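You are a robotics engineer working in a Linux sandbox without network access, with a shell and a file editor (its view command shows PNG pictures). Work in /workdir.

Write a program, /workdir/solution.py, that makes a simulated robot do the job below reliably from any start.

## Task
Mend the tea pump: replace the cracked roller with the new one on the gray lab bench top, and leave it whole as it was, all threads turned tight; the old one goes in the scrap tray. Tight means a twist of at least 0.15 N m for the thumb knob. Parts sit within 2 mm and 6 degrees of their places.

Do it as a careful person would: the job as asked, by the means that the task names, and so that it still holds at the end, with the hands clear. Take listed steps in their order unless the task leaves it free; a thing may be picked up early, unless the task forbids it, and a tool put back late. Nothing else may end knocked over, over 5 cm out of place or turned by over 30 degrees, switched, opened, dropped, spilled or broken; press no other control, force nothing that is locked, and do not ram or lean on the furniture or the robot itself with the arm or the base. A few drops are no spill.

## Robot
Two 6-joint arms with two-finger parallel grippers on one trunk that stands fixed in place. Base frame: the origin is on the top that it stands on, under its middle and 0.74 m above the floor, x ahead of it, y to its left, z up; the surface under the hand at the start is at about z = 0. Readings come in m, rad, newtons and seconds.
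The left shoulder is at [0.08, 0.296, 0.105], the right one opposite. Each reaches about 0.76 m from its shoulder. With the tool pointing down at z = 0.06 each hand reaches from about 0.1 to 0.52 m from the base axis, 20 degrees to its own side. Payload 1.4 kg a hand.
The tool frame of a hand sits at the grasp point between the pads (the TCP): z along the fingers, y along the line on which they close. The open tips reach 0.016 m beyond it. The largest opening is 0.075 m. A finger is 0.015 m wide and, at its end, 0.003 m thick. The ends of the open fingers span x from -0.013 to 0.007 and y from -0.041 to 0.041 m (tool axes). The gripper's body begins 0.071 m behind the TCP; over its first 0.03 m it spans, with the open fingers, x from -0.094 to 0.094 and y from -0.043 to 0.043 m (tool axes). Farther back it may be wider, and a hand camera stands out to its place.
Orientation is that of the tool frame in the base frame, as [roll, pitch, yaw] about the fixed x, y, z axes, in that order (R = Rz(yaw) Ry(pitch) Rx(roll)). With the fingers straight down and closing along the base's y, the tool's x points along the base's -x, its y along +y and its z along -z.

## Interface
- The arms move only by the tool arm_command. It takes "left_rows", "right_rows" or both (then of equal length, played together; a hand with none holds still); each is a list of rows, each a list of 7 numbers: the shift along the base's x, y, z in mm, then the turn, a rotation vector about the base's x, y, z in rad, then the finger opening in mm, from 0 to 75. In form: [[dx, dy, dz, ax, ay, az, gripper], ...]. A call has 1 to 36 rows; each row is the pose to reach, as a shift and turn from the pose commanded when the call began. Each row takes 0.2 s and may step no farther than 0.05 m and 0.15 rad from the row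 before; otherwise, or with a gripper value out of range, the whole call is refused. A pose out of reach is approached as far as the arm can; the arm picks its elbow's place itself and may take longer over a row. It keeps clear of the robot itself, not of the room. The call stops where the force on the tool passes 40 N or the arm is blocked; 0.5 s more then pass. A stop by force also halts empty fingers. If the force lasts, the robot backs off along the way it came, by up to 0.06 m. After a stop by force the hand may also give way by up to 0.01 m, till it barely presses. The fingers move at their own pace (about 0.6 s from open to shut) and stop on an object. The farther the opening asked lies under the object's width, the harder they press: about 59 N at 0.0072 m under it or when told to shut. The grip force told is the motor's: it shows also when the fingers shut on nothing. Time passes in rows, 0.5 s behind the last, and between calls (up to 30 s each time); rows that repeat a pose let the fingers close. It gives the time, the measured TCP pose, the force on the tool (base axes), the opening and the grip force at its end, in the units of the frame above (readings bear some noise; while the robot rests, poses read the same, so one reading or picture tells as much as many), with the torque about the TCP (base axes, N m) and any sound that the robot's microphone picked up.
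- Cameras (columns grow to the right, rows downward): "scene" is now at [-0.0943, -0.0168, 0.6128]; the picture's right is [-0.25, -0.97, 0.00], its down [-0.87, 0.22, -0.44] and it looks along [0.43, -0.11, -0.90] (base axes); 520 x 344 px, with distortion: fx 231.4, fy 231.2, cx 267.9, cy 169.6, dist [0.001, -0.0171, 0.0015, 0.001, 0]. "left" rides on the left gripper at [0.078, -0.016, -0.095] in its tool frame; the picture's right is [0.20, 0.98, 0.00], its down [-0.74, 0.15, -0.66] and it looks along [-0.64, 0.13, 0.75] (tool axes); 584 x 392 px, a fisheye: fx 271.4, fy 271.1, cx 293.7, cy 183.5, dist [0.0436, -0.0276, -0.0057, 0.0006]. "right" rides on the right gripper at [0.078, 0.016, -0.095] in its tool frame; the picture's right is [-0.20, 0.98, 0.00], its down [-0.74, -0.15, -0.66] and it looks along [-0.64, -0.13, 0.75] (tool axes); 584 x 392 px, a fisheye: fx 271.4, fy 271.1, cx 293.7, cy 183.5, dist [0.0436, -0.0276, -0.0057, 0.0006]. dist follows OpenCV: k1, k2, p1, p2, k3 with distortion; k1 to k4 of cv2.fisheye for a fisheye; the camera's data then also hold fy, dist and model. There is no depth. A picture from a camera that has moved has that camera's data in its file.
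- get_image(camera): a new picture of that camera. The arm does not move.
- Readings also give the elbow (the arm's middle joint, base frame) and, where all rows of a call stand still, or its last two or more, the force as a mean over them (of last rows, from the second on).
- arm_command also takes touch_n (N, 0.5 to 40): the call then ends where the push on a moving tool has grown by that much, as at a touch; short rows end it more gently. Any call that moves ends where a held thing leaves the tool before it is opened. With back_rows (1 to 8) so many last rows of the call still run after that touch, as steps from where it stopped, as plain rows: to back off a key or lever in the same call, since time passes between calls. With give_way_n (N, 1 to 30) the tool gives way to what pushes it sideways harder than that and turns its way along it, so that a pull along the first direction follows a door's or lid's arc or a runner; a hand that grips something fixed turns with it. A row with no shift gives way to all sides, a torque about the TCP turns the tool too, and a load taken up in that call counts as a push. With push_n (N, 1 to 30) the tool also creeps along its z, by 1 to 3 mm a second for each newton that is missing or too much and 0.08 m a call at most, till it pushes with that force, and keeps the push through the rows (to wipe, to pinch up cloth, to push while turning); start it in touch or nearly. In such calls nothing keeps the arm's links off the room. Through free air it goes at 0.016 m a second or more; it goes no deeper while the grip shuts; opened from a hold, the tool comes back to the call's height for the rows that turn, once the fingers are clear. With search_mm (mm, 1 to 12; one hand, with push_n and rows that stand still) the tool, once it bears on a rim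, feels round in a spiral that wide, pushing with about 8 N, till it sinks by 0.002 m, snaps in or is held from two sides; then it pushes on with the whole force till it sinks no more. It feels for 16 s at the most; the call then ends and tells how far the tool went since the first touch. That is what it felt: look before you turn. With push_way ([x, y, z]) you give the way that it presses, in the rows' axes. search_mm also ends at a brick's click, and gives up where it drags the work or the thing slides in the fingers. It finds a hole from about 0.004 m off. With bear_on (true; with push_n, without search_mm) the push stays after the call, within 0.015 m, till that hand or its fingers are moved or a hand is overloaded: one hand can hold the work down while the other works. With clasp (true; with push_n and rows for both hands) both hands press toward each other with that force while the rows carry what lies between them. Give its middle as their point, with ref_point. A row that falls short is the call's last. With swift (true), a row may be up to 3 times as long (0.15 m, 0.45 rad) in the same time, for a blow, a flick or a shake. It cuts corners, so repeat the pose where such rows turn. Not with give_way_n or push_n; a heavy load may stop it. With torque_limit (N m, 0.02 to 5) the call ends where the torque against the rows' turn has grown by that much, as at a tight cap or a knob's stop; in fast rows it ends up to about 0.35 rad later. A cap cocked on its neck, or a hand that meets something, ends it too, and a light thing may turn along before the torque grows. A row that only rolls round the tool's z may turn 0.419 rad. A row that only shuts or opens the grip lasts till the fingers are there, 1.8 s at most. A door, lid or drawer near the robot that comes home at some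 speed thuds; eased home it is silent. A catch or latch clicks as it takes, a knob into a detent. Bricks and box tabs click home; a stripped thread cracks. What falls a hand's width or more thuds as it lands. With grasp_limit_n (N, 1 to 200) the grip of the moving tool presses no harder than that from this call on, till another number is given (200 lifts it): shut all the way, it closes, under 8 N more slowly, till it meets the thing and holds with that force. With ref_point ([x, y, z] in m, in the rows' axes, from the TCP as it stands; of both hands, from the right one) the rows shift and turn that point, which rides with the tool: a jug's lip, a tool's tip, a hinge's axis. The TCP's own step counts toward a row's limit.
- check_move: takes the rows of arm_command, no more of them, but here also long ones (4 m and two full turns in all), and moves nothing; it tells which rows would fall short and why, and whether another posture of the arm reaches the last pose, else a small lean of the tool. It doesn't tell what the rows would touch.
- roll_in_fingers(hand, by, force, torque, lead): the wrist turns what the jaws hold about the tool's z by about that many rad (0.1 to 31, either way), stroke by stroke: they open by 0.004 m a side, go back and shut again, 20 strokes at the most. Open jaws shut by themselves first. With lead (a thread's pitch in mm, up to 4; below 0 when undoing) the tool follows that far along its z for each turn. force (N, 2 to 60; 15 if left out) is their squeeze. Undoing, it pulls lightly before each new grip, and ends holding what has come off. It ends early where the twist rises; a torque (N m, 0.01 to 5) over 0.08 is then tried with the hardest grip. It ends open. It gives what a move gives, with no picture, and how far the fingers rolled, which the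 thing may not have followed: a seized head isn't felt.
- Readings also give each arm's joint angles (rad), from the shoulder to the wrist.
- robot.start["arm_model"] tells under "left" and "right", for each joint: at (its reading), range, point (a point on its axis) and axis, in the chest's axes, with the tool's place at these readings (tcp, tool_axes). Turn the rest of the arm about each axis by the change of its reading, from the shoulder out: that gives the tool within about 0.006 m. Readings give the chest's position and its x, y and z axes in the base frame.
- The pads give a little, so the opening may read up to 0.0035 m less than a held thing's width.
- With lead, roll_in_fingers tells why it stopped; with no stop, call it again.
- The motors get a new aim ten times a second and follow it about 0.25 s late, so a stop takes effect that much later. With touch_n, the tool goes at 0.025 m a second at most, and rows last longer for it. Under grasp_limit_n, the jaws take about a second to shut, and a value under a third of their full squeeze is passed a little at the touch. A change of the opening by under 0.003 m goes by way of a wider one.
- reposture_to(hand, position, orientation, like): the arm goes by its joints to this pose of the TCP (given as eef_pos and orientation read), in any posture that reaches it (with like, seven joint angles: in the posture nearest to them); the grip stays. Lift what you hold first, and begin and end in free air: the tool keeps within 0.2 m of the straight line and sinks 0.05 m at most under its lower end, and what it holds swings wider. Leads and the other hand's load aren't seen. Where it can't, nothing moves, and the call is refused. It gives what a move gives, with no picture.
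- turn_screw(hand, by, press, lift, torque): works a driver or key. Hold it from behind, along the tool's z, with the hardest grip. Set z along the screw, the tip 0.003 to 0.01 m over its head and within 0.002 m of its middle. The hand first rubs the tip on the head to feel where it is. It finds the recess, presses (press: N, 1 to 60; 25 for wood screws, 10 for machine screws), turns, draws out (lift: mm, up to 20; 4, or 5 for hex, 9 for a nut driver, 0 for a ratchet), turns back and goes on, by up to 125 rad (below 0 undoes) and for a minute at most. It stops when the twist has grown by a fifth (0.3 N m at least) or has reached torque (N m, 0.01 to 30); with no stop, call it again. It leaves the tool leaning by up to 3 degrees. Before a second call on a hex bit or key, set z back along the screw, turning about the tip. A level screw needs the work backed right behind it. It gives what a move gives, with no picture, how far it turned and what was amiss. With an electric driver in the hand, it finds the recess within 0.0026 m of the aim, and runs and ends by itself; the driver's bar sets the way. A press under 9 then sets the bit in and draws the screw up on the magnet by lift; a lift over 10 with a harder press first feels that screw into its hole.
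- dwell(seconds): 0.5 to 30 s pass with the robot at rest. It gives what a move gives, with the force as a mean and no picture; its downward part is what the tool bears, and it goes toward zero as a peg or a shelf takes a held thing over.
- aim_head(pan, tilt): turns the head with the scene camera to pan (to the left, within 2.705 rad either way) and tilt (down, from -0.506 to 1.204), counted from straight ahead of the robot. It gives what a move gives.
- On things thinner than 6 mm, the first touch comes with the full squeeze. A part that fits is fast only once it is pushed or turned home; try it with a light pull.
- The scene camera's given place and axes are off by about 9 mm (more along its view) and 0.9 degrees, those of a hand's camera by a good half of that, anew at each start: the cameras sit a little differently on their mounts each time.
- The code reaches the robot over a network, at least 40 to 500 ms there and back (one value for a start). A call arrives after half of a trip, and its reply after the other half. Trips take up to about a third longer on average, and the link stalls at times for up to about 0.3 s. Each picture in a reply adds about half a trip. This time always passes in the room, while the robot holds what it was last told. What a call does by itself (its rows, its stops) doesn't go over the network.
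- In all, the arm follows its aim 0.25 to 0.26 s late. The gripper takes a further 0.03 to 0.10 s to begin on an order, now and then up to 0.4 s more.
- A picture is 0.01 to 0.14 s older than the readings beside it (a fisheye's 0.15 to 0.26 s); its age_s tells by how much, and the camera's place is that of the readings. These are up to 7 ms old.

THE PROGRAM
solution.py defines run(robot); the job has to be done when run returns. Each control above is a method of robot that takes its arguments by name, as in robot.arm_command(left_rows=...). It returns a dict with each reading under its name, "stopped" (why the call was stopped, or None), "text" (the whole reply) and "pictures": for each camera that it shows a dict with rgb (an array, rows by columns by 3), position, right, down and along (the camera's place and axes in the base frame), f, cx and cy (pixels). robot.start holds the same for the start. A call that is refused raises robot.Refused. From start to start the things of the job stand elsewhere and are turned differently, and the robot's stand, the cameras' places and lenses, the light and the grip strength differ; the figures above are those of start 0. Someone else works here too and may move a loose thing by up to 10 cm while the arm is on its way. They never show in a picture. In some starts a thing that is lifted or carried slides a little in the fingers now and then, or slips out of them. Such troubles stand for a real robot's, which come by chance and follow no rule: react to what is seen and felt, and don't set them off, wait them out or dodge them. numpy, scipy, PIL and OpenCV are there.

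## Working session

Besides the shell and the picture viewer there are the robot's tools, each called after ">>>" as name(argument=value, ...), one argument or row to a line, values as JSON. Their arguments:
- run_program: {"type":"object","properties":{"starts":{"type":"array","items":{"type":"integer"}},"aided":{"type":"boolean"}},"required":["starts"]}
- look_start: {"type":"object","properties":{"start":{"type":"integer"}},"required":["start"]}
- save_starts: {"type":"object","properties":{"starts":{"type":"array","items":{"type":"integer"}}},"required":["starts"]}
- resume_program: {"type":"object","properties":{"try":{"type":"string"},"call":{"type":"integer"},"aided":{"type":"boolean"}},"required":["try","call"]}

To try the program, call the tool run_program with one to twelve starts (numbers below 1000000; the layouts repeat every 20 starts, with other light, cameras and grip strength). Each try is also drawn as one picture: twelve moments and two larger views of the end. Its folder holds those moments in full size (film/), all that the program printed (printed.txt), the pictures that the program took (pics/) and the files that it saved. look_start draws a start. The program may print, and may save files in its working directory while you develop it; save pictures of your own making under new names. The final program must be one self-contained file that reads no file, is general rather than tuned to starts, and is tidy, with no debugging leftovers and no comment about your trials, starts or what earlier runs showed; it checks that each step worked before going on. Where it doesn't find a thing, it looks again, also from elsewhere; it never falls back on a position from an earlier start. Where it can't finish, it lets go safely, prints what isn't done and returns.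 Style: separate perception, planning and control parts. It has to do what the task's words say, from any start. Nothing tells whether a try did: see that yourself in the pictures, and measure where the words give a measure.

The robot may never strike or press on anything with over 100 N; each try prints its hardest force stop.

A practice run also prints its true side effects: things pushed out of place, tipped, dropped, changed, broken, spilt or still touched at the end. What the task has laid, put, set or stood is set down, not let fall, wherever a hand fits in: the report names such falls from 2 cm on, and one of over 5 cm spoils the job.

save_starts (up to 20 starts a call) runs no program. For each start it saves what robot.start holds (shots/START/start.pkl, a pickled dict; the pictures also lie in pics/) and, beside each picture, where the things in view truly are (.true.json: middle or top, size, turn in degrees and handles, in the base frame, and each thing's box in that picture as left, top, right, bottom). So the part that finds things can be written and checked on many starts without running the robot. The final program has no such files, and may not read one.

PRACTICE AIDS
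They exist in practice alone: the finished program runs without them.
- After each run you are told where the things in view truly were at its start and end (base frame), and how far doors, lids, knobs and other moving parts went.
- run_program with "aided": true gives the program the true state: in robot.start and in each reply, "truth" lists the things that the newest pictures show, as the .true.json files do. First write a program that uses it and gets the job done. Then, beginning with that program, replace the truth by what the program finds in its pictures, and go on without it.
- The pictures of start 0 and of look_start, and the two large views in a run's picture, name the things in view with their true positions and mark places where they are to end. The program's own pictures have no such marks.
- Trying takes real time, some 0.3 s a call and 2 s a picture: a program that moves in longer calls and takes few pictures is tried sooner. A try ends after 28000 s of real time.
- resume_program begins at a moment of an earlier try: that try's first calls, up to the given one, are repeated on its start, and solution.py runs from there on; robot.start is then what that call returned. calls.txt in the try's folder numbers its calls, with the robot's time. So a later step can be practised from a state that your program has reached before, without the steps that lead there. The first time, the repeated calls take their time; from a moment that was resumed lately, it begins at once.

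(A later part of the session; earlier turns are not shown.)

```bash
cd /workdir && sed -n 1200,1620p solution.py
```

```text
        def kept(wrist, centre, least, most):
            offset = (wrist[:3, 3] - centre) * (1, 1, 0)
            return shifted(wrist, unit(offset) * np.clip(np.linalg.norm(offset), least, most) - offset)

        def clear_of_robot(wrist):
            """Keeps a wrist from the arm's foot and the mast, and past the mast so far ahead that the arm clears it."""
            for _ in range(3):
                wrist = kept(wrist, model.foot(), FOOT_BERTH, np.inf)
                aside = (inverse(model.trunk()) @ wrist)[1, 3]
                past = aside if aside * model.points[0, 1] < 0 else 0.0
                wrist = kept(wrist, apply(model.trunk(), (0, past, 0)), MAST_BERTH, np.inf)
            return wrist

        def route(reach):
            first, last = (kept(tool @ make_pose(ROLL_AXIS), model.foot(), 0, reach) for tool in (start, end))
            shares = np.linspace(0, 1, int(1.2 * max(apart(first, last) / TRAVEL_STEP, abs(turn) / TURN_STEP)) + 2)
            wrists = [swung(part_way(first, swung(last, -turn), share), share * turn) for share in shares]
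            return [clear_of_robot(wrist) @ make_pose(-ROLL_AXIS) for wrist in wrists]

        routes = [route(reach) for reach in (np.inf, 380, 330, 280, 230)]
        return min(routes, key=lambda tools: max(self._risk(hand, tool) for tool in tools))

    def vantage(self, hand, place, twist, height):
        """A free pose high up from which a hand's camera overlooks a place."""
        foot, bearing = hand.model.foot(), hand.model.bearing(place[:3, 3])
        tools = [tool_down((*(foot + reach * heading(bearing))[:2], height), bearing + twist)
                 for reach in np.arange(np.clip(apart(place, make_pose(foot)), 190, 350), 160, -20)]
        return min(tools, key=lambda tool: self._risk(hand, tool))

    def strain(self, hand, tool, part, moved):
        """How awkward a tool pose at a part is; infinite where it is out of reach or in collision."""
        model = hand.model
        skin = model.skin(tool, part.gape)
        points, behind_tips = apply(tool, skin), (TIP_REACH - skin[:, 2]).clip(0, 90)
        gaps = self._gaps(hand, points, self.workplace.bodies(moved)) - 0.1 * behind_tips
        if (gaps + 0.06 * behind_tips).min() < 0.3 or points[behind_tips > 30, 2].min() < 4:
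            return np.inf
        leeway = model.leeway(tool)
        if part.on_post():
            leeway = min(leeway, model.leeway(raised(tool, lift_needed(part))))
        if leeway < -0.005:
            return np.inf
        reach = apart(tool @ make_pose(ROLL_AXIS), make_pose(model.foot()))
        if reach < 300 and self.workplace.margin(model.elbow(hand.over(tool))) < ELBOW_BERTH:
            return np.inf
        crowding = 5 * ramp(gaps, 10, 0).mean() + (CLOSE_SHAVE - 3 * gaps.min() if gaps.min() < 0 else 0.0)
        clutter = 0.04 * self.workplace.burial(points) + 0.08 * self.workplace.intrusion(points)
        repeats = sum(ramp(difference(tool, failure), 30, 0) for failure in self.failures)
        return (crowding + clutter + TRIED_BEFORE * repeats + 2 * ramp(leeway, 0.1, 0) + 10 * abs(tool[2, 1])
                + 0.15 * model.roll(tool) ** 2 + 1.5 * ramp(reach, 380, 500))

    def _strains(self, grasp, part, moved):
        """The strain of a grasp at each yaw; on a thread, the worst over a whole stroke."""
        allowed = np.ones(len(YAWS), bool)
        if isinstance(part.solids[0], Box):
            allowed = np.abs(np.sin(YAWS)) > 0.99
        elif part.on_side():
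            allowed = (np.sin(YAWS) * np.sign(grasp.lean) if grasp.lean in STEEP_LEANS else np.cos(4 * YAWS)) > 0.99
        strains = np.full(len(YAWS), np.inf)
        tools = [replace(grasp, yaw=yaw).tool(part) for yaw in YAWS[allowed]]
        strains[allowed] = [self.strain(grasp.hand, tool, part, moved) for tool in tools]
        if part.threaded and part.on_post():
            strains = ndimage.maximum_filter1d(strains, round(STROKE / YAW_STEP) + 1, mode="wrap")
        return strains

    @staticmethod
    def _styles(part, parking):
        """The leans and offsets with which a part may be gripped, with their costs, the best first."""
        styles = [(6 * max(lean, -2 * lean), lean, (0, 0)) for lean in LEANS]
        if parking and not part.on_post():
            slides = (-25, 25, -50, 50) if isinstance(part.solids[0], Box) else (-3.5, 3.5)
            offsets = [(0, 3)] + [(along, 0) for along in slides if not part.tumbled()]
            styles += [(cost + 8, lean, offset) for cost, lean, _ in styles for offset in offsets]
        if parking and part.tumbled():
            styles = [(-10.0, lean, (0, 0)) for lean in STEEP_LEANS] + styles
        return styles

    def grasp(self, part, goal=None):
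        """The easiest grasp of a part with which it can also be put at the goal or else be parked, or None."""
        best, least = None, np.inf if goal is None else CLOSE_SHAVE
        detours = {hand: 0.0 if goal is not None else self._parking_places(hand, part)[0][0] for hand in self.hands}
        for (cost, lean, offset), hand in itertools.product(self._styles(part, goal is None), self.hands):
            cost, grasp = cost + 0.3 * hand.resting + detours[hand], Grasp(hand, 0.0, lean, offset)
            if cost >= least:
                continue
            costs = cost + self._strains(grasp, part, part)
            if goal is not None and costs.min() < least:
                there, options = self._strains(grasp, part.at(goal), part), fitting_poses(part, goal)
                costs += np.min([extra + np.roll(there, -number * len(YAWS) // len(options))
                                 for number, (extra, _) in enumerate(options)], axis=0)
            for index in np.argsort(costs):
                if costs[index] < least and hand.may_go(grasp.turned(YAWS[index]).tool(part)):
                    best, least = grasp.turned(YAWS[index]), costs[index]
        return best

    def stroke(self, knob, grasp):
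        """The grasp, turned to the middle of the easiest stroke at the knob's seat."""
        return replace(grasp, yaw=YAWS[self._strains(grasp, knob.at(knob.seat), knob).argmin()])

    def release(self, hand, options):
        """Of (cost, pose) options for the part in a hand, the cheapest first, the easiest pose; or None."""
        best, least = None, NO_ROOM
        for cost, pose in options:
            if cost >= least:
                break
            tool, placed = pose @ inverse(hand.hold), hand.load.at(pose)
            cost += self.strain(hand, tool, placed, hand.load)
            if cost < least and placed.tumbled():
                cost += min(self._strains(Grasp(hand, 0.0, lean), placed, hand.load).min() for lean in STEEP_LEANS)
            if cost < least and hand.may_go(tool):
                best, least = pose, cost
        return best

    def _parking_places(self, hand, part):
        """Costs, spots and yaws for a part on the bench, the best first: near the pump, with room all round."""
        room, spots = self.workplace.room(part), self.workplace.cells[::4, ::4].reshape(-1, 3)
        outward = (spots - hand.model.foot()) * (1, 1, 0)
        reach = np.linalg.norm(outward, axis=1)
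        ahead, aside, _ = apply(inverse(hand.model.trunk()), spots).T
        clutter = self.workplace.look_up(self.workplace.clutter, spots + 100 * unit(outward))
        trouble = (np.linalg.norm(spots, axis=1) / 60 + 2 * ramp(np.abs(reach - 290), 50, 140)
                   + 1.5 * ramp(ahead, 250, 400) + 3 * ramp(np.hypot(ahead, aside), 200, 120)
                   + 2 * ramp(clutter, 100, 200))
        handy = (np.abs(reach - 300) < 130) & (ahead > 90)
        spots, trouble = spots[handy], trouble[handy]
        footprint = level_grid((0, 0), 90, 7.0).reshape(-1, 3)
        footprint = footprint[part.solids[0].beside(footprint) < (30 if part.tumbled() else 12)]
        options = []
        for yaw in YAWS[::2]:
            spare = self.workplace.look_up(room, spots[:, None] + apply(upright(0, 0, 0, yaw), footprint)).min(1)
            costs = trouble + 1.5 * ramp(spare, 30, 8) + NO_ROOM * (spare < 8)
            options += [(cost, spot, yaw) for cost, spot in zip(costs, spots)]
        return sorted(options, key=lambda option: option[0])[:900]

    def parking(self, hand):
        """Costs and poses on the bare bench for the part in a hand, as upright as the hand can set it down."""
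        part = hand.load
        leans = np.linspace(*STEEP_LEANS, 81)
        turns = [pinching(np.zeros(3), 0.0, lean) @ hand.hold for lean in leans]
        tilts = np.array([tilt_of(pose) for pose in turns])
        turned = turns[np.argmin(np.abs(wrap(tilts, QUARTER)) + 0.4 * tilts + 0.15 * np.abs(leans))]
        return ((cost, part.put_on(spot, swung(turned, yaw - yaw_of(squared(turned)))))
                for cost, spot, yaw in self._parking_places(hand, part))


# ======================================================================================
# Control: one hand
# ======================================================================================

MAX_ROWS = 36
RESTING_GAPE = 12.0
LIGHT_GRIP, FIRM_GRIP, HARDEST_GRIP = 18.0, 45.0, 200.0
FRESH_HOLD = spread(1.2, 0.4, 0.7, 0.5 * DEG, DEG, 1.5 * DEG)
SLID_HOLD = spread(4.0, 0.5, 3.0, 0.7 * DEG, 7 * DEG, 4 * DEG)


class Mishap(Exception):
    """Something went otherwise than planned; another attempt may mend it."""


class OutOfReach(Mishap):
    """A move has not been begun because the arm could not follow it."""


class Link:
    """The robot and its newest readings."""

    def __init__(self, robot):
        self.robot, self.readings = robot, dict(robot.start)

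    def call(self, control, **arguments):
        try:
            reply = getattr(self.robot, control)(**arguments)
        except self.robot.Refused as refusal:
            raise Mishap(f"{control} was refused: {refusal}") from refusal
        self.readings.update(reply)
        return reply

    def view(self, camera):
        return View(self.call("get_image", camera=camera)["pictures"][camera])


def told_pose(readings, side):
    turn = Rotation.from_euler("xyz", readings[f"{side}_orientation"])
    return make_pose(np.array(readings[f"{side}_eef_pos"]) * 1000, turn.as_rotvec())


class Hand:
    """Moves one hand in true world poses, and keeps track of its calibration and of what it holds."""

    def __init__(self, link, side, planner, base):
        self.link, self.side, self.planner, self.workplace = link, side, planner, planner.workplace
        start = link.robot.start
        self.model = ArmModel(start["arm_model"][side], np.array(start["chest position"]) * 1000, base)
        self.aim = self.reading = told_pose(link.readings, side)
        self.mount = self.given_mount = inverse(told_pose(start, side)) @ View(start["pictures"][side]).pose
        self.correction, self.anchored = np.eye(4), False
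        self.grip, self.resting = self.opening(), False
        self.load = self.hold = self.expected_hold = None

    def value(self, name):
        return np.array(self.link.readings[f"{self.side}_{name}"], float)

    def opening(self):
        return min(1000 * float(self.value("gripper_width")), WIDE_OPEN)

    def _joints(self, reading):
        return self.model.joints_of_reading(reading, self.value("joint angles")[JOINTS])

    def pose(self):
        """Where the tool truly is."""
        return self.model.true_pose(self._joints(self.reading)) @ self.correction

    def aimed_pose(self):
        return self.model.true_pose(self._joints(self.aim)) @ self.correction

    def rest_pose(self):
        return self.model.base @ tool_down((*(self.model.points[0, :2] + (190, 0)), 185), 0.0)

    # Looking

    def calibrate_camera(self):
        """Finds how the camera sits on the hand from the outline of the open fingers."""
        view = self.link.view(self.side)
        view.pose = self.given_mount
        fit = fit_outline(view, Body(finger_outline(self.opening()), np.eye(4)), spread(5, 4, 6, *[0.35 * DEG] * 3),
                          reaches=(40, 20, 12, 6, 4, 4))
        if fit.support > 0.7:
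            self.mount = inverse(fit.pose) @ self.given_mount
        return fit.support > 0.7

    def look(self, pressing=False):
        """Takes a picture, places it in the world by the pump, and checks how the load sits."""
        view = self.link.view(self.side)
        self.reading = view.pose @ inverse(self.given_mount)
        joints = self._joints(self.reading)
        tool = self.model.true_pose(joints)
        view.pose = tool @ self.mount
        view.hide_hand(tool, self.opening())
        load = [self.load.at(tool @ self.hold)] if self.load else []
        fit = sight_pump(view.without(load, 5), self.model.uncertainty(joints, 2.0 if pressing else 1.0),
                         self.workplace.bodies(PUMP, self.load))
        self.anchored = fit.matched >= 60 and fit.support > 0.65
        if self.anchored:
            tool = inverse(fit.pose) @ tool
            view.pose = tool @ self.mount
            if not pressing:
                self.model.learn(joints, tool, 4 * fit.covariance)
        self.correction = inverse(self.model.true_pose(joints)) @ tool
        if self.load:
            self._check_hold(view, tool)
        return view

    def _check_hold(self, view, tool):
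        expected, others = self.load.at(tool @ self.expected_hold), self.workplace.bodies(self.load)
        from_pinch = make_pose(-PINCH) @ self.expected_hold
        fit = fit_outline(view, expected, carried(FRESH_HOLD, from_pinch), others, (9, 4, 3), tool @ self.hold)
        if fit.support < 0.75:
            wider = fit_outline(view, expected, carried(SLID_HOLD, from_pinch), others, (24, 10, 4, 3))
            if wider.matched > max(15, fit.matched) and wider.support > max(0.6, fit.support + 0.12):
                fit, self.expected_hold = wider, inverse(tool) @ wider.pose
        if fit.matched >= 12 and fit.support > 0.5:
            self.hold = inverse(tool) @ fit.pose
        self.load.pose = tool @ self.hold

    # Moving

    def _row(self, aim, grip):
        shift, turn = (aim - self.aim)[:3, 3], turn_vector(aim[:3, :3] @ self.aim[:3, :3].T)
        return [round(float(value), 6) for value in (*shift, *turn, grip)]

    def _send(self, steps, **options):
        """Commands (aim, grip) steps and checks that the load is still held. Tells of a stop, if there was one."""
        reply = self.link.call("arm_command", **{f"{self.side}_rows": [self._row(*step) for step in steps]}, **options)
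        stopped = reply["stopped"] or ("out of reach" if "out of reach" in reply["text"] else None)
        self.reading, (self.aim, self.grip) = told_pose(reply, self.side), steps[-1]
        if stopped:
            self.aim = self.reading
        if self.load:
            part = self.load
            part.pose = self.pose() @ self.hold
            if not self.grips(part):
                self.load = None
                raise Mishap(f"the {part.name} left the fingers")
        return stopped

    def _aim_for(self, pose):
        joints = self.model.solve(pose @ inverse(self.correction))
        if np.linalg.norm((self.model.true_pose(joints) @ self.correction - pose)[:3, 3]) > 10:
            raise OutOfReach(f"the way is out of the {self.side} hand's reach")
        return self.model.read_pose(joints)

    def play(self, poses, grips, **options):
        """Runs the tool through true poses, one a row. Tells why the call was stopped, if it was."""
        aims = [self._aim_for(pose) for pose in poses]
        turn_step, self.resting = 0.44 if options.get("swift") else 0.148, False
        steps = [(aim, grip) for start, end, grip in zip([self.aim] + aims, aims, grips)
                 for aim in between(start, end, 48, turn_step)]
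        for first in range(0, len(steps), MAX_ROWS):
            stopped = self._send(steps[first:first + MAX_ROWS], **options)
            if stopped:
                return stopped
        return None

    def move(self, *goals, step=TRAVEL_STEP, grip=None):
        """Moves straight through the goals, by at most step mm a row. A new grip begins after the first goal."""
        legs = [between(start, goal, step, TURN_STEP) for start, goal in zip((self.aimed_pose(), *goals), goals)]
        later = [*itertools.chain(*legs[1:]), *goals[-1:] * 3]
        grips = [self.grip] * len(legs[0]) + [self.grip if grip is None else grip] * len(later)
        stopped = self.play(legs[0] + later, grips)
        if stopped:
            raise Mishap(f"the {self.side} hand was stopped: {stopped}")

    def _move_freely(self, *goals, **options):
        """Rows count from the robot's own aim, which is not told; in free air the tool rests on it on average."""
        self.move(*goals, **options)
        self.aim = twisted(self.aim, 0.25 * twist_between(self.aim, self.reading))

    def nudge(self, goal, step):
        """A short move that makes up for the way by which the tool now trails its aim."""
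        self.move(goal @ inverse(self.reading) @ self.aim, step=step)

    def settle(self, goal, tolerance):
        """Nudges the tool till it is at the goal."""
        for _ in range(4):
            miss = apply(self.pose(), PINCH) - apply(goal, PINCH)
            if np.linalg.norm(miss * (1, 1, 0.6)) < tolerance:
                break
            self.nudge(goal, TRAVEL_STEP)

    def rise(self, start, height, step):
        self._move_freely(start, raised(start, height), step=step)

    def over(self, tool):
        """The pose above a tool pose in which the hand and its load pass over the pump."""
        levels = np.r_[apply(tool, hand_skin(SHUT))[:, 2], self.load.at(tool @ self.hold).levels() if self.load else []]
        return raised(tool, max(0.0, CLEAR_HEIGHT - levels.min()))

    def _way_over(self, goal):
        start, end = self.over(self.aimed_pose()), self.over(goal)
        return [start, *map(self.over, self.planner.crossing(self, start, end)), end]

    def travel(self, goal, grip=None):
        """Goes up, across and down to a pose."""
        self._move_freely(*self._way_over(goal), goal, grip=grip)

    def may_go(self, goal):
        """Whether the robot's body leaves room for the hand at a pose and a little way round it."""
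        wrist = goal @ make_pose(-100 * UP)
        if min(apart(wrist, make_pose(self.model.foot())), apart(wrist, self.model.trunk())) > 185:
            return True
        poses = self._way_over(goal)[::-3][::-1] + [shifted(goal, 5 * heading(yaw) - 3 * UP) for yaw in YAWS[::6]]
        rows = [self._row(self.model.read_pose(self.model.solve(pose)), self.grip) for pose in poses]
        return "body" not in self.link.call("check_move", **{f"{self.side}_rows": rows})["text"]

    def back_off(self):
        """Lets go of whatever is not its load, and goes straight up into the clear."""
        if not self.load:
            self.set_grip(self.grip or min(self.opening() + 12, WIDE_OPEN))
        self._move_freely(self.pose(), self.over(self.pose()), step=6)

    def rest(self):
        if not self.resting:
            self.travel(self.rest_pose(), RESTING_GAPE)
            self.resting = True

    # Gripping

    def set_grip(self, opening, **options):
        self._send([(self.aim, opening)] * 2, **options)

    def grips(self, part):
        return -4.5 < self.opening() - part.span(self.pose()) < 2

    def take_hold(self, part, grasp):
        """Shuts the fingers on a part. They centre it and square it up."""
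        self.set_grip(SHUT, grasp_limit_n=FIRM_GRIP)
        if not self.grips(part):
            raise Mishap(f"the fingers shut to {self.opening():.1f} mm instead of on the {part.name}")
        offset = twist_between(self.pose(), grasp.tool(part))[:3] * (1, 0, 1)
        self.hold = self.expected_hold = shifted(inverse(grasp.tool(part)) @ part.pose, offset)
        self.load = part

    def let_go(self, part):
        """Takes the push off, opens and draws the fingers up clear of the part."""
        self.move(self.pose())
        self.load = None
        self.set_grip(part.gape)
        self.rise(self.pose(), np.ptp(part.levels()) + 16, 8)


# ======================================================================================
# Control: thumb knobs
# ======================================================================================

TIGHT_TWIST = 0.26  # N m as read, which includes the wrist's friction
BRISK_TURN = 0.36  # rad a row
LEAD = THREAD_PITCH * STROKE / (2 * np.pi)
THREAD_STROKES = round(THREAD_LENGTH / LEAD)
OFF, ON = 1, -1


class KnobTurner:
    """Turns a knob stroke by stroke. The fingers are round it, turned by an angle from the middle of the stroke."""

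    def __init__(self, knob, grasp, angle):
        self.knob, self.grasp, self.hand, self.angle = knob, grasp, grasp.hand, angle

    def _tool(self, angle):
        return self.grasp.turned(angle).tool(self.knob)

    def _swing(self, end, grip, rise=0.0, press=0.0):
        """Poses and grips that turn the hand to an angle."""
        start, self.angle = self.angle, end
        shares = np.linspace(0, 1, int(abs(end - start) / BRISK_TURN) + 2) if end != start else []
        return [(raised(self._tool(start + share * (end - start)), share * rise - press * (share > 0)), grip)
                for share in shares]

    def _check_grip(self):
        if not self.hand.grips(self.knob):
```

```bash
cd /workdir && sed -n 1620,2041p solution.py
```

```text
        if not self.hand.grips(self.knob):
            raise Mishap("the fingers missed the thumb knob")

    def _strokes_undone(self):
        return (self.knob.pose[2, 3] - KNOB_SEAT) / LEAD

    def _spin(self, way, count, press=0.0):
        """Brisk strokes. Screwing on, the grip slips before the thread is strained."""
        hand, rows = self.hand, []
        for _ in range(count):
            rows += [(self._tool(self.angle), SHUT if rows else hand.grip)]
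            rows += self._swing(-way * STROKE / 2, self.knob.gape)
            rows += self._swing(way * STROKE / 2, SHUT, way * LEAD, press)
            self.knob.pose = raised(self.knob.seat, np.clip((self._strokes_undone() + way) * LEAD, 0, THREAD_LENGTH))
        stopped = hand.play(*zip(*rows, rows[-1]), swift=True, grasp_limit_n=FIRM_GRIP if way == OFF else LIGHT_GRIP)
        if stopped:
            raise Mishap(f"the turning was stopped: {stopped}")
        self._check_grip()

    def _follows_pull(self):
        """Whether the gripped knob comes up with a light pull."""
        start = self.hand.pose()
        self.hand.move(raised(start, 10), step=4)
        lift = self.hand.pose()[2, 3] - start[2, 3]
        if lift > 4:
            self.knob.pose = raised(self.knob.pose, lift)
        return lift > 4

    def unscrew(self):
        """Turns the knob till it is free. Gives the grasp in which it is then held."""
        for _ in range(2 * THREAD_STROKES):
            left = THREAD_LENGTH / LEAD - self._strokes_undone()
            self._spin(OFF, 2 if left > 2 else 1)
            if left < 3 and self._follows_pull():
                return self.grasp.turned(self.angle)
        raise Mishap("the thumb knob does not come off")

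    def screw_down(self):
        """Starts the knob on its thread, runs it down and tightens it."""
        self.hand.load, self.knob.pose = None, raised(self.knob.seat, THREAD_LENGTH)
        for _ in range(2):
            self._spin(ON, 2, press=4.0)
        if self._follows_pull():
            self.hand.take_hold(self.knob, self.grasp.turned(self.angle))
            raise Mishap("the thumb knob does not catch on its thread")
        while self._strokes_undone() > 1:
            self._spin(ON, 2)
        self._tighten()

    def _grip_anew(self):
        rows = [(self._tool(self.angle), SHUT), *self._swing(STROKE / 2, self.knob.gape)]
        self.hand.play(*zip(*rows, rows[-1]), swift=True)
        self.hand.settle(self._tool(self.angle), 1.5)
        self.hand.set_grip(SHUT, grasp_limit_n=HARDEST_GRIP)
        self._check_grip()

    def _tighten(self):
        """Turns the knob on bit by bit, till it withstands the wanted twist in the mean of several readings."""
        twists = [0.0] * 4
        for _ in range(6 * THREAD_STROKES):
            step = np.interp(twists[-1], (0.08, 0.15, 0.45), (19, 9, 2)) * DEG
            if self.angle - step < -STROKE / 2:
                self._grip_anew()
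            self.angle -= step
            self.hand.move(self._tool(self.angle + step / 2), self._tool(self.angle))
            twists.append(self.hand.value("wrist_torque")[2])
            if np.mean(twists[-4:]) > TIGHT_TWIST:
                return
        raise Mishap("the thumb knob does not get tight")


# ======================================================================================
# Control: the skills
# ======================================================================================

ATTEMPTS = 5
BENCH_RADIUS = 420.0


class Mechanic:
    """Finds, takes, lays down and fits the parts, and checks each of these."""

    def __init__(self, robot):
        self.link, self.workplace = Link(robot), Workplace()
        self.hands = []
        self.planner = Planner(self.workplace, self.hands)
        self.scene_base = None

    # Getting ready

    def survey(self):
        """Finds the pump, calibrates both hands on it, maps the bench and finds the tray and the new roller."""
        self.scene_base = self._locate_base()
        self.hands[:] = [Hand(self.link, side, self.planner, self.scene_base) for side in ("left", "right")]
        views = [self.scene_view()]
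        for hand in self.hands:
            hand.move(hand.over(hand.pose()), hand.rest_pose(), grip=WIDE_OPEN)
            hand.resting = True
        for hand in self.hands:
            self._calibrate(hand)
            views.append(self.scene_view())
            hand.rest()
        views.append(self.scene_view())
        needed = self.workplace.tray, self.workplace.new_roller
        for part in needed:
            part.pose = next(iter(self.workplace.glimpses(views[-1], part, np.zeros(3), BENCH_RADIUS)), None)
        for view in views:
            self.workplace.map_bench(view)
        for part in needed:
            self.locate(part)

    def _locate_base(self):
        for pan, tilt in ((None, None), (0.0, 1.05), (0.4, 0.95), (-0.4, 0.95)):
            if pan is not None:
                self.link.call("aim_head", pan=pan, tilt=tilt)
            base = find_pump(self.link.view("scene"), Workplace().bodies())
            if base is not None:
                return base
        raise Mishap("the pump is not in sight")

    def _calibrate(self, hand):
        for yaw in (0.9, -0.9, 0.0):
            if hand.calibrate_camera():
                break
            hand.move(hand.rest_pose() @ upright(0, 0, 0, yaw))
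        else:
            raise Mishap(f"the {hand.side} camera does not show the fingers")
        sightings = 0
        for twist, height in ((0.0, 195), (-0.9, 175), (0.9, 165), (0.4, 190), (-0.4, 190)):
            self.overlook(hand, PUMP.pose, twist, height)
            sightings += hand.anchored
            if sightings == 3:
                return
        raise Mishap(f"the {hand.side} camera does not show the pump")

    def use(self, hand):
        """Gets the other hand out of this one's way."""
        for other in self.hands:
            if other is not hand:
                other.rest()
        return hand

    def handiest(self, place):
        """The hand to look at a place with: the one that carries something, or else the nearer."""
        return self.use(min(self.hands, key=lambda hand: (
            hand.load is None, apart(place, make_pose(hand.model.foot())) + 60 * hand.resting)))

    # Finding

    def scene_view(self):
        return self.link.view("scene").moved(self.scene_base)

    def overlook(self, hand, place, twist, height=170.0):
        hand.travel(self.planner.vantage(hand, place, twist, height), SHUT if hand.load else WIDE_OPEN)
        return hand.look()

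    def _lookouts(self, part):
        """Where to look for a part, and from which side: its last place, the head's glimpses, all round the pump."""
        if part.pose is not None:
            yield from itertools.product([part.pose], (0.0, 0.9, -0.9))
        self.use(None)
        yield from itertools.product(self.workplace.glimpses(self.scene_view(), part, np.zeros(3), BENCH_RADIUS), [0.0])
        yield from itertools.product([make_pose(150 * heading(yaw)) for yaw in YAWS[3::6]], (0.6, -0.6))

    def locate(self, part):
        """Looks round till a part is seen clearly; failing that, goes by the best sighting."""
        best = None
        for place, twist in self._lookouts(part):
            with contextlib.suppress(OutOfReach):
                view = self.overlook(self.handiest(place), place, twist)
                best = likeliest((best, self.workplace.search(view, part, place[:3, 3], 180)))
            if convincing(best, part):
                break
        if best is None:
            raise Mishap(f"the {part.name} is not in sight")
        part.seen_at(best.pose)

    def spot(self, hand, part, may_be_hidden=False):
        """Takes a fresh look at a part from where a hand is. Tells how far the part has moved."""
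        view, last = hand.look(), part.pose
        pose = last if part.on_post() else self.workplace.follow(view, part)
        if pose is not None:
            part.seen_at(pose)
        elif not may_be_hidden:
            raise Mishap(f"the {part.name} is not where it was")
        return difference(last, part.pose)

    def inspect_rollers(self):
        """Tells the cracked roller from the others by its brown stain."""
        rollers = self.workplace.rollers
        for twist in (0.0, 0.8, -0.8):
            view = self.overlook(self.handiest(PUMP.pose), PUMP.pose, twist, 160)
            shares = [brownness(view, roller, self.workplace.bodies(roller)) for roller in rollers]
            brown = [roller for roller, share in zip(rollers, shares) if share > 0.5]
            if len(brown) == 1:
                return self.workplace.mark_cracked(brown[0])
        raise Mishap("no roller looks cracked")

    # Taking and laying down

    def reach_round(self, part, goal):
        """Brings open fingers round a part, and plans anew whenever it has moved. Gives the grasp."""
        for _ in range(ATTEMPTS):
            grasp = self.planner.grasp(part, goal)
            if grasp is None:
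                raise Mishap(f"no hand gets at the {part.name}")
            self.planner.failures.append(grasp.tool(part))
            if self.approach(part, grasp):
                return grasp
        raise Mishap(f"the {part.name} keeps moving")

    def approach(self, part, grasp):
        """Lowers open fingers round a part, with looks on the way. Tells whether the part has stayed put."""
        hand = self.use(grasp.hand)
        above = part.levels().max() - apply(part.pose, part.pinch * UP)[2] + 10
        high = max(above, BRIDGE_SEAT + 8 - part.pose[2, 3]) if part.on_post() else 60
        hand.travel(raised(grasp.tool(part), high), part.gape)
        if self.spot(hand, part) > 8:
            return False
        hand.move(raised(grasp.tool(part), above), step=12)
        if self.spot(hand, part) > 8:
            return False
        hand.settle(raised(grasp.tool(part), above), 2.0)
        hand.nudge(grasp.tool(part), 4)
        if not part.on_post() and self.spot(hand, part, may_be_hidden=True) > 4:
            return False
        hand.settle(grasp.tool(part), 0.9)
        return True

    def take(self, part, goal=None):
        """Takes a part off the pump or the bench. Gives the grasp."""
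        grasp = self.reach_round(part, goal)
        hand, part.adrift, part.fast = grasp.hand, True, False
        if part.threaded and part.on_post():
            grasp = KnobTurner(part, grasp, 0.0).unscrew()
        hand.take_hold(part, grasp)
        start, lift = part.pose, lift_needed(part)
        hand.rise(start @ inverse(hand.hold), lift, 5)
        if part.pose[2, 3] < start[2, 3] + lift - 15:
            hand.let_go(part)
            raise Mishap(f"the {part.name} does not come up")
        hand.look()
        self.planner.failures.clear()
        return grasp

    def fetch(self, part, goal):
        """Takes a part so that it can go to a goal, first laying it down anew while it lies awkwardly."""
        for _ in range(ATTEMPTS):
            if (part.on_post() or not part.adrift) and self.planner.grasp(part, goal):
                return self.take(part, goal)
            self.park(self.take(part).hand)
        raise Mishap(f"the {part.name} cannot be taken the right way round")

    def bring(self, hand, options, height):
        """Carries the part in a hand to some height over the easiest of some poses. Gives that pose."""
        pose = self.planner.release(hand, options)
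        if pose is None:
            raise Mishap(f"the {hand.load.name} cannot be put there as it is held")
        hand.travel(raised(pose, height) @ inverse(hand.hold))
        return pose

    def set_down(self, hand, pose):
        """Lowers the part in a hand till the surface bears it, lets go and sees how it stands."""
        part = hand.load
        hand.move(raised(pose, 8) @ inverse(hand.hold), step=10)
        hand.look()
        hand.nudge(raised(pose, -3) @ inverse(hand.hold), 2.5)
        for depth in (1.0, 4.0):
            if part.pose[2, 3] < pose[2, 3] - depth:
                hand.move(raised(hand.aimed_pose(), -3))
        if part.pose[2, 3] > pose[2, 3] + 6:
            self.workplace.block_under(part)
            raise Mishap(f"something is in the way under the {part.name}")
        hand.let_go(part)
        floor = part.at(pose).levels().min()
        part.pose = part.put_on((*part.middle()[:2], floor), squared(part.pose))
        self.spot(hand, part)
        part.adrift = floor > 1 or tilt_of(part.pose) > 10 * DEG

    def park(self, hand):
        pose = self.bring(hand, self.planner.parking(hand), 50)
        hand.look()
        self.set_down(hand, pose)

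    def remove(self, part):
        """Takes a part off the pump and sees to it that it stands on the bench."""
        for _ in range(ATTEMPTS):
            if part.on_post() or part.adrift:
                self.park(self.take(part).hand)

    def scrap(self, part, tray):
        if self.workplace.in_tray(part):
            return
        hand = self.fetch(part, raised(tray.pose, TRAY_FLOOR)).hand
        for _ in range(ATTEMPTS):
            pose = self.bring(hand, fitting_poses(part, upright(*tray.pose[:2, 3], TRAY_FLOOR)), 50)
            if self.spot(hand, tray) < 8:
                break
        self.set_down(hand, pose)
        self.spot(hand, tray)
        if not self.workplace.in_tray(part):
            raise Mishap(f"the {part.name} is not in the {tray.name}")

    # Fitting

    def fit(self, part):
        if part.fast and part.seated():
            return
        grasp = self.fetch(part, part.seat)
        hand, options = grasp.hand, fitting_poses(part, part.seat)
        if part.threaded:
            grasp = self.planner.stroke(part, grasp)
            options = [(0.0, swung(part.seat, yaw_of(grasp.turned(STROKE / 2).tool(part.at(part.seat)) @ hand.hold)))]
        seat = self.bring(hand, options, max(part.tips[0], SHAFT_TIP) + 10 - part.seat[2, 3])
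        hand.look()
        for tip in part.tips:
            self.thread_over(hand, raised(seat, tip - seat[2, 3]))
        if not part.threaded:
            self.press_home(hand, seat)
        elif tilt_of(grasp.tool(part) @ hand.hold) < 4 * DEG:
            KnobTurner(part, grasp, STROKE / 2).screw_down()
        else:
            raise Mishap(f"the {part.name} has tilted in the fingers")
        part.fast = True
        hand.let_go(part)
        self.check_seated(hand, part, seat)

    def thread_over(self, hand, on_tip):
        """Gets the part in a hand over a tip: by sight, and by feeling round where it stops on it."""
        part = hand.load
        for _ in range(ATTEMPTS):
            hand.move(raised(on_tip, 3) @ inverse(hand.hold), step=4)
            hand.look()
            hand.settle(raised(on_tip, 2.5) @ inverse(hand.hold), 0.5)
            hand.nudge(raised(on_tip, -7) @ inverse(hand.hold), 1.5)
            if part.pose[2, 3] < on_tip[2, 3] - 2.5:
                return
            hand.look(pressing=True)
            pressed = raised(on_tip, -7) @ inverse(hand.hold)
            spiral = [shifted(pressed, (1 + angle / 4.5) * heading(angle)) for angle in np.arange(32) * 30 * DEG]
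            hand.move(*spiral, pressed, step=5)
            if part.pose[2, 3] < on_tip[2, 3] - 2.5:
                return
            hand.move(raised(on_tip, 9) @ inverse(hand.hold), step=4)
        raise Mishap(f"the {part.name} does not go on")

    def press_home(self, hand, seat):
        """Pushes harder and harder, till the part in a hand is down or is heard to snap in."""
        part = hand.load
        for depth in (7.0, 12.0, 17.0):
            hand.move(raised(seat, -depth) @ inverse(hand.hold), step=2.5)
            home = "snap" in self.link.readings["text"] if part.snaps else part.pose[2, 3] < seat[2, 3] + 0.5
            if home:
                return

    def check_seated(self, hand, part, seat):
        part.pose = seat
        fit = refine(hand.look(), part, self.workplace.bodies(part), ON_POST)
        if fit.support < 0.6 or not part.at(fit.pose).seated():
            raise Mishap(f"the {part.name} is not seen to sit in its place")
        part.adrift = False

    # Recovering

    def persist(self, skill, *parts):
        """Does a skill with some parts; after a mishap, recovers and tries again. Tells whether it worked."""
        for attempt in range(ATTEMPTS):
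            try:
                if attempt:
                    self.recover(*parts, knocked=attempt > 1)
                skill(*parts)
                return True
            except (Mishap, np.linalg.LinAlgError, cv2.error) as mishap:
                print(f"Setback: {mishap}.")
        return False

    def recover(self, *parts, knocked=False):
        """Frees the hands and finds out where some parts are, allowing if need be that they were knocked over."""
        for hand in self.hands:
            if not hand.resting:
                hand.back_off()
            if hand.load:
                hand.look()
                self.park(hand)
        for part in parts:
            if part.adrift or not part.on_post():
                part.adrift = part.adrift or (knocked and bool(part.tumbles))
                self.locate(part)

    def stand_down(self):
        """Takes both hands to rest. A part that could not be parked is lowered onto what is under it."""
        for hand in self.hands:
            part = hand.load
            if part:
                floor = floor_under(part.middle(), self.workplace.bodies(part))
                hand.move(raised(hand.pose(), floor - part.levels().min() - 2), step=4)
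                hand.let_go(part)
        self.use(None)


# ======================================================================================
# The job
# ======================================================================================

def run(robot):
    mechanic = Mechanic(robot)
    things = mechanic.workplace
    stack = [*things.knobs, things.bridge, things.collar, things.disc]
    steps = [("finding the pump, the scrap tray and the new roller", mechanic.survey),
             *[(f"taking off the {part.name}", mechanic.remove, part) for part in stack],
             ("finding the cracked roller", mechanic.inspect_rollers),
             ("scrapping the cracked roller", mechanic.scrap, things.cracked_roller, things.tray),
             *[(f"fitting the {part.name}", mechanic.fit, part) for part in (things.new_roller, *reversed(stack))]]
    undone, stuck = [], False
    for name, skill, *parts in steps:
        if stuck or not mechanic.persist(skill, *parts):
            undone.append(name)
            pin_is_free = skill == mechanic.scrap and not things.cracked_roller.on_post()
            stuck = stuck or not (mechanic.persist(mechanic.recover) and pin_is_free)
    if not mechanic.persist(mechanic.stand_down):
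        undone.append("getting the hands clear")
    print(f"Not done: {'; '.join(undone)}." if undone else "The pump is mended.")
```

```bash
cd /workdir && cp solution.py banked_037.py && python - <<'E'
import ast, builtins, re, collections
src=open('solution.py').read(); t=ast.parse(src)
words=collections.Counter(re.findall(r'[A-Za-z_][A-Za-z_0-9]*',src))
defs=set()
for n in ast.walk(t):
    if isinstance(n,(ast.FunctionDef,ast.ClassDef)): defs.add(n.name)
    elif isinstance(n,ast.Name) and isinstance(n.ctx,ast.Store): defs.add(n.id)
    elif isinstance(n,ast.arg): defs.add(n.arg)
    elif isinstance(n,(ast.Import,ast.ImportFrom)):
        for a in n.names: defs.add((a.asname or a.name).split('.')[0])
    elif isinstance(n,ast.ExceptHandler) and n.name: defs.add(n.name)
print('defined once, never used:',[d for d in defs if words[d]<2])
print('undefined:',{n.id for n in ast.walk(t) if isinstance(n,ast.Name) and isinstance(n.ctx,ast.Load) and n.id not in defs and not hasattr(builtins,n.id)})
print('longest line',max(map(len,src.splitlines())))
E
```

```text
defined once, never used: ['run']
undefined: set()
longest line 120
```

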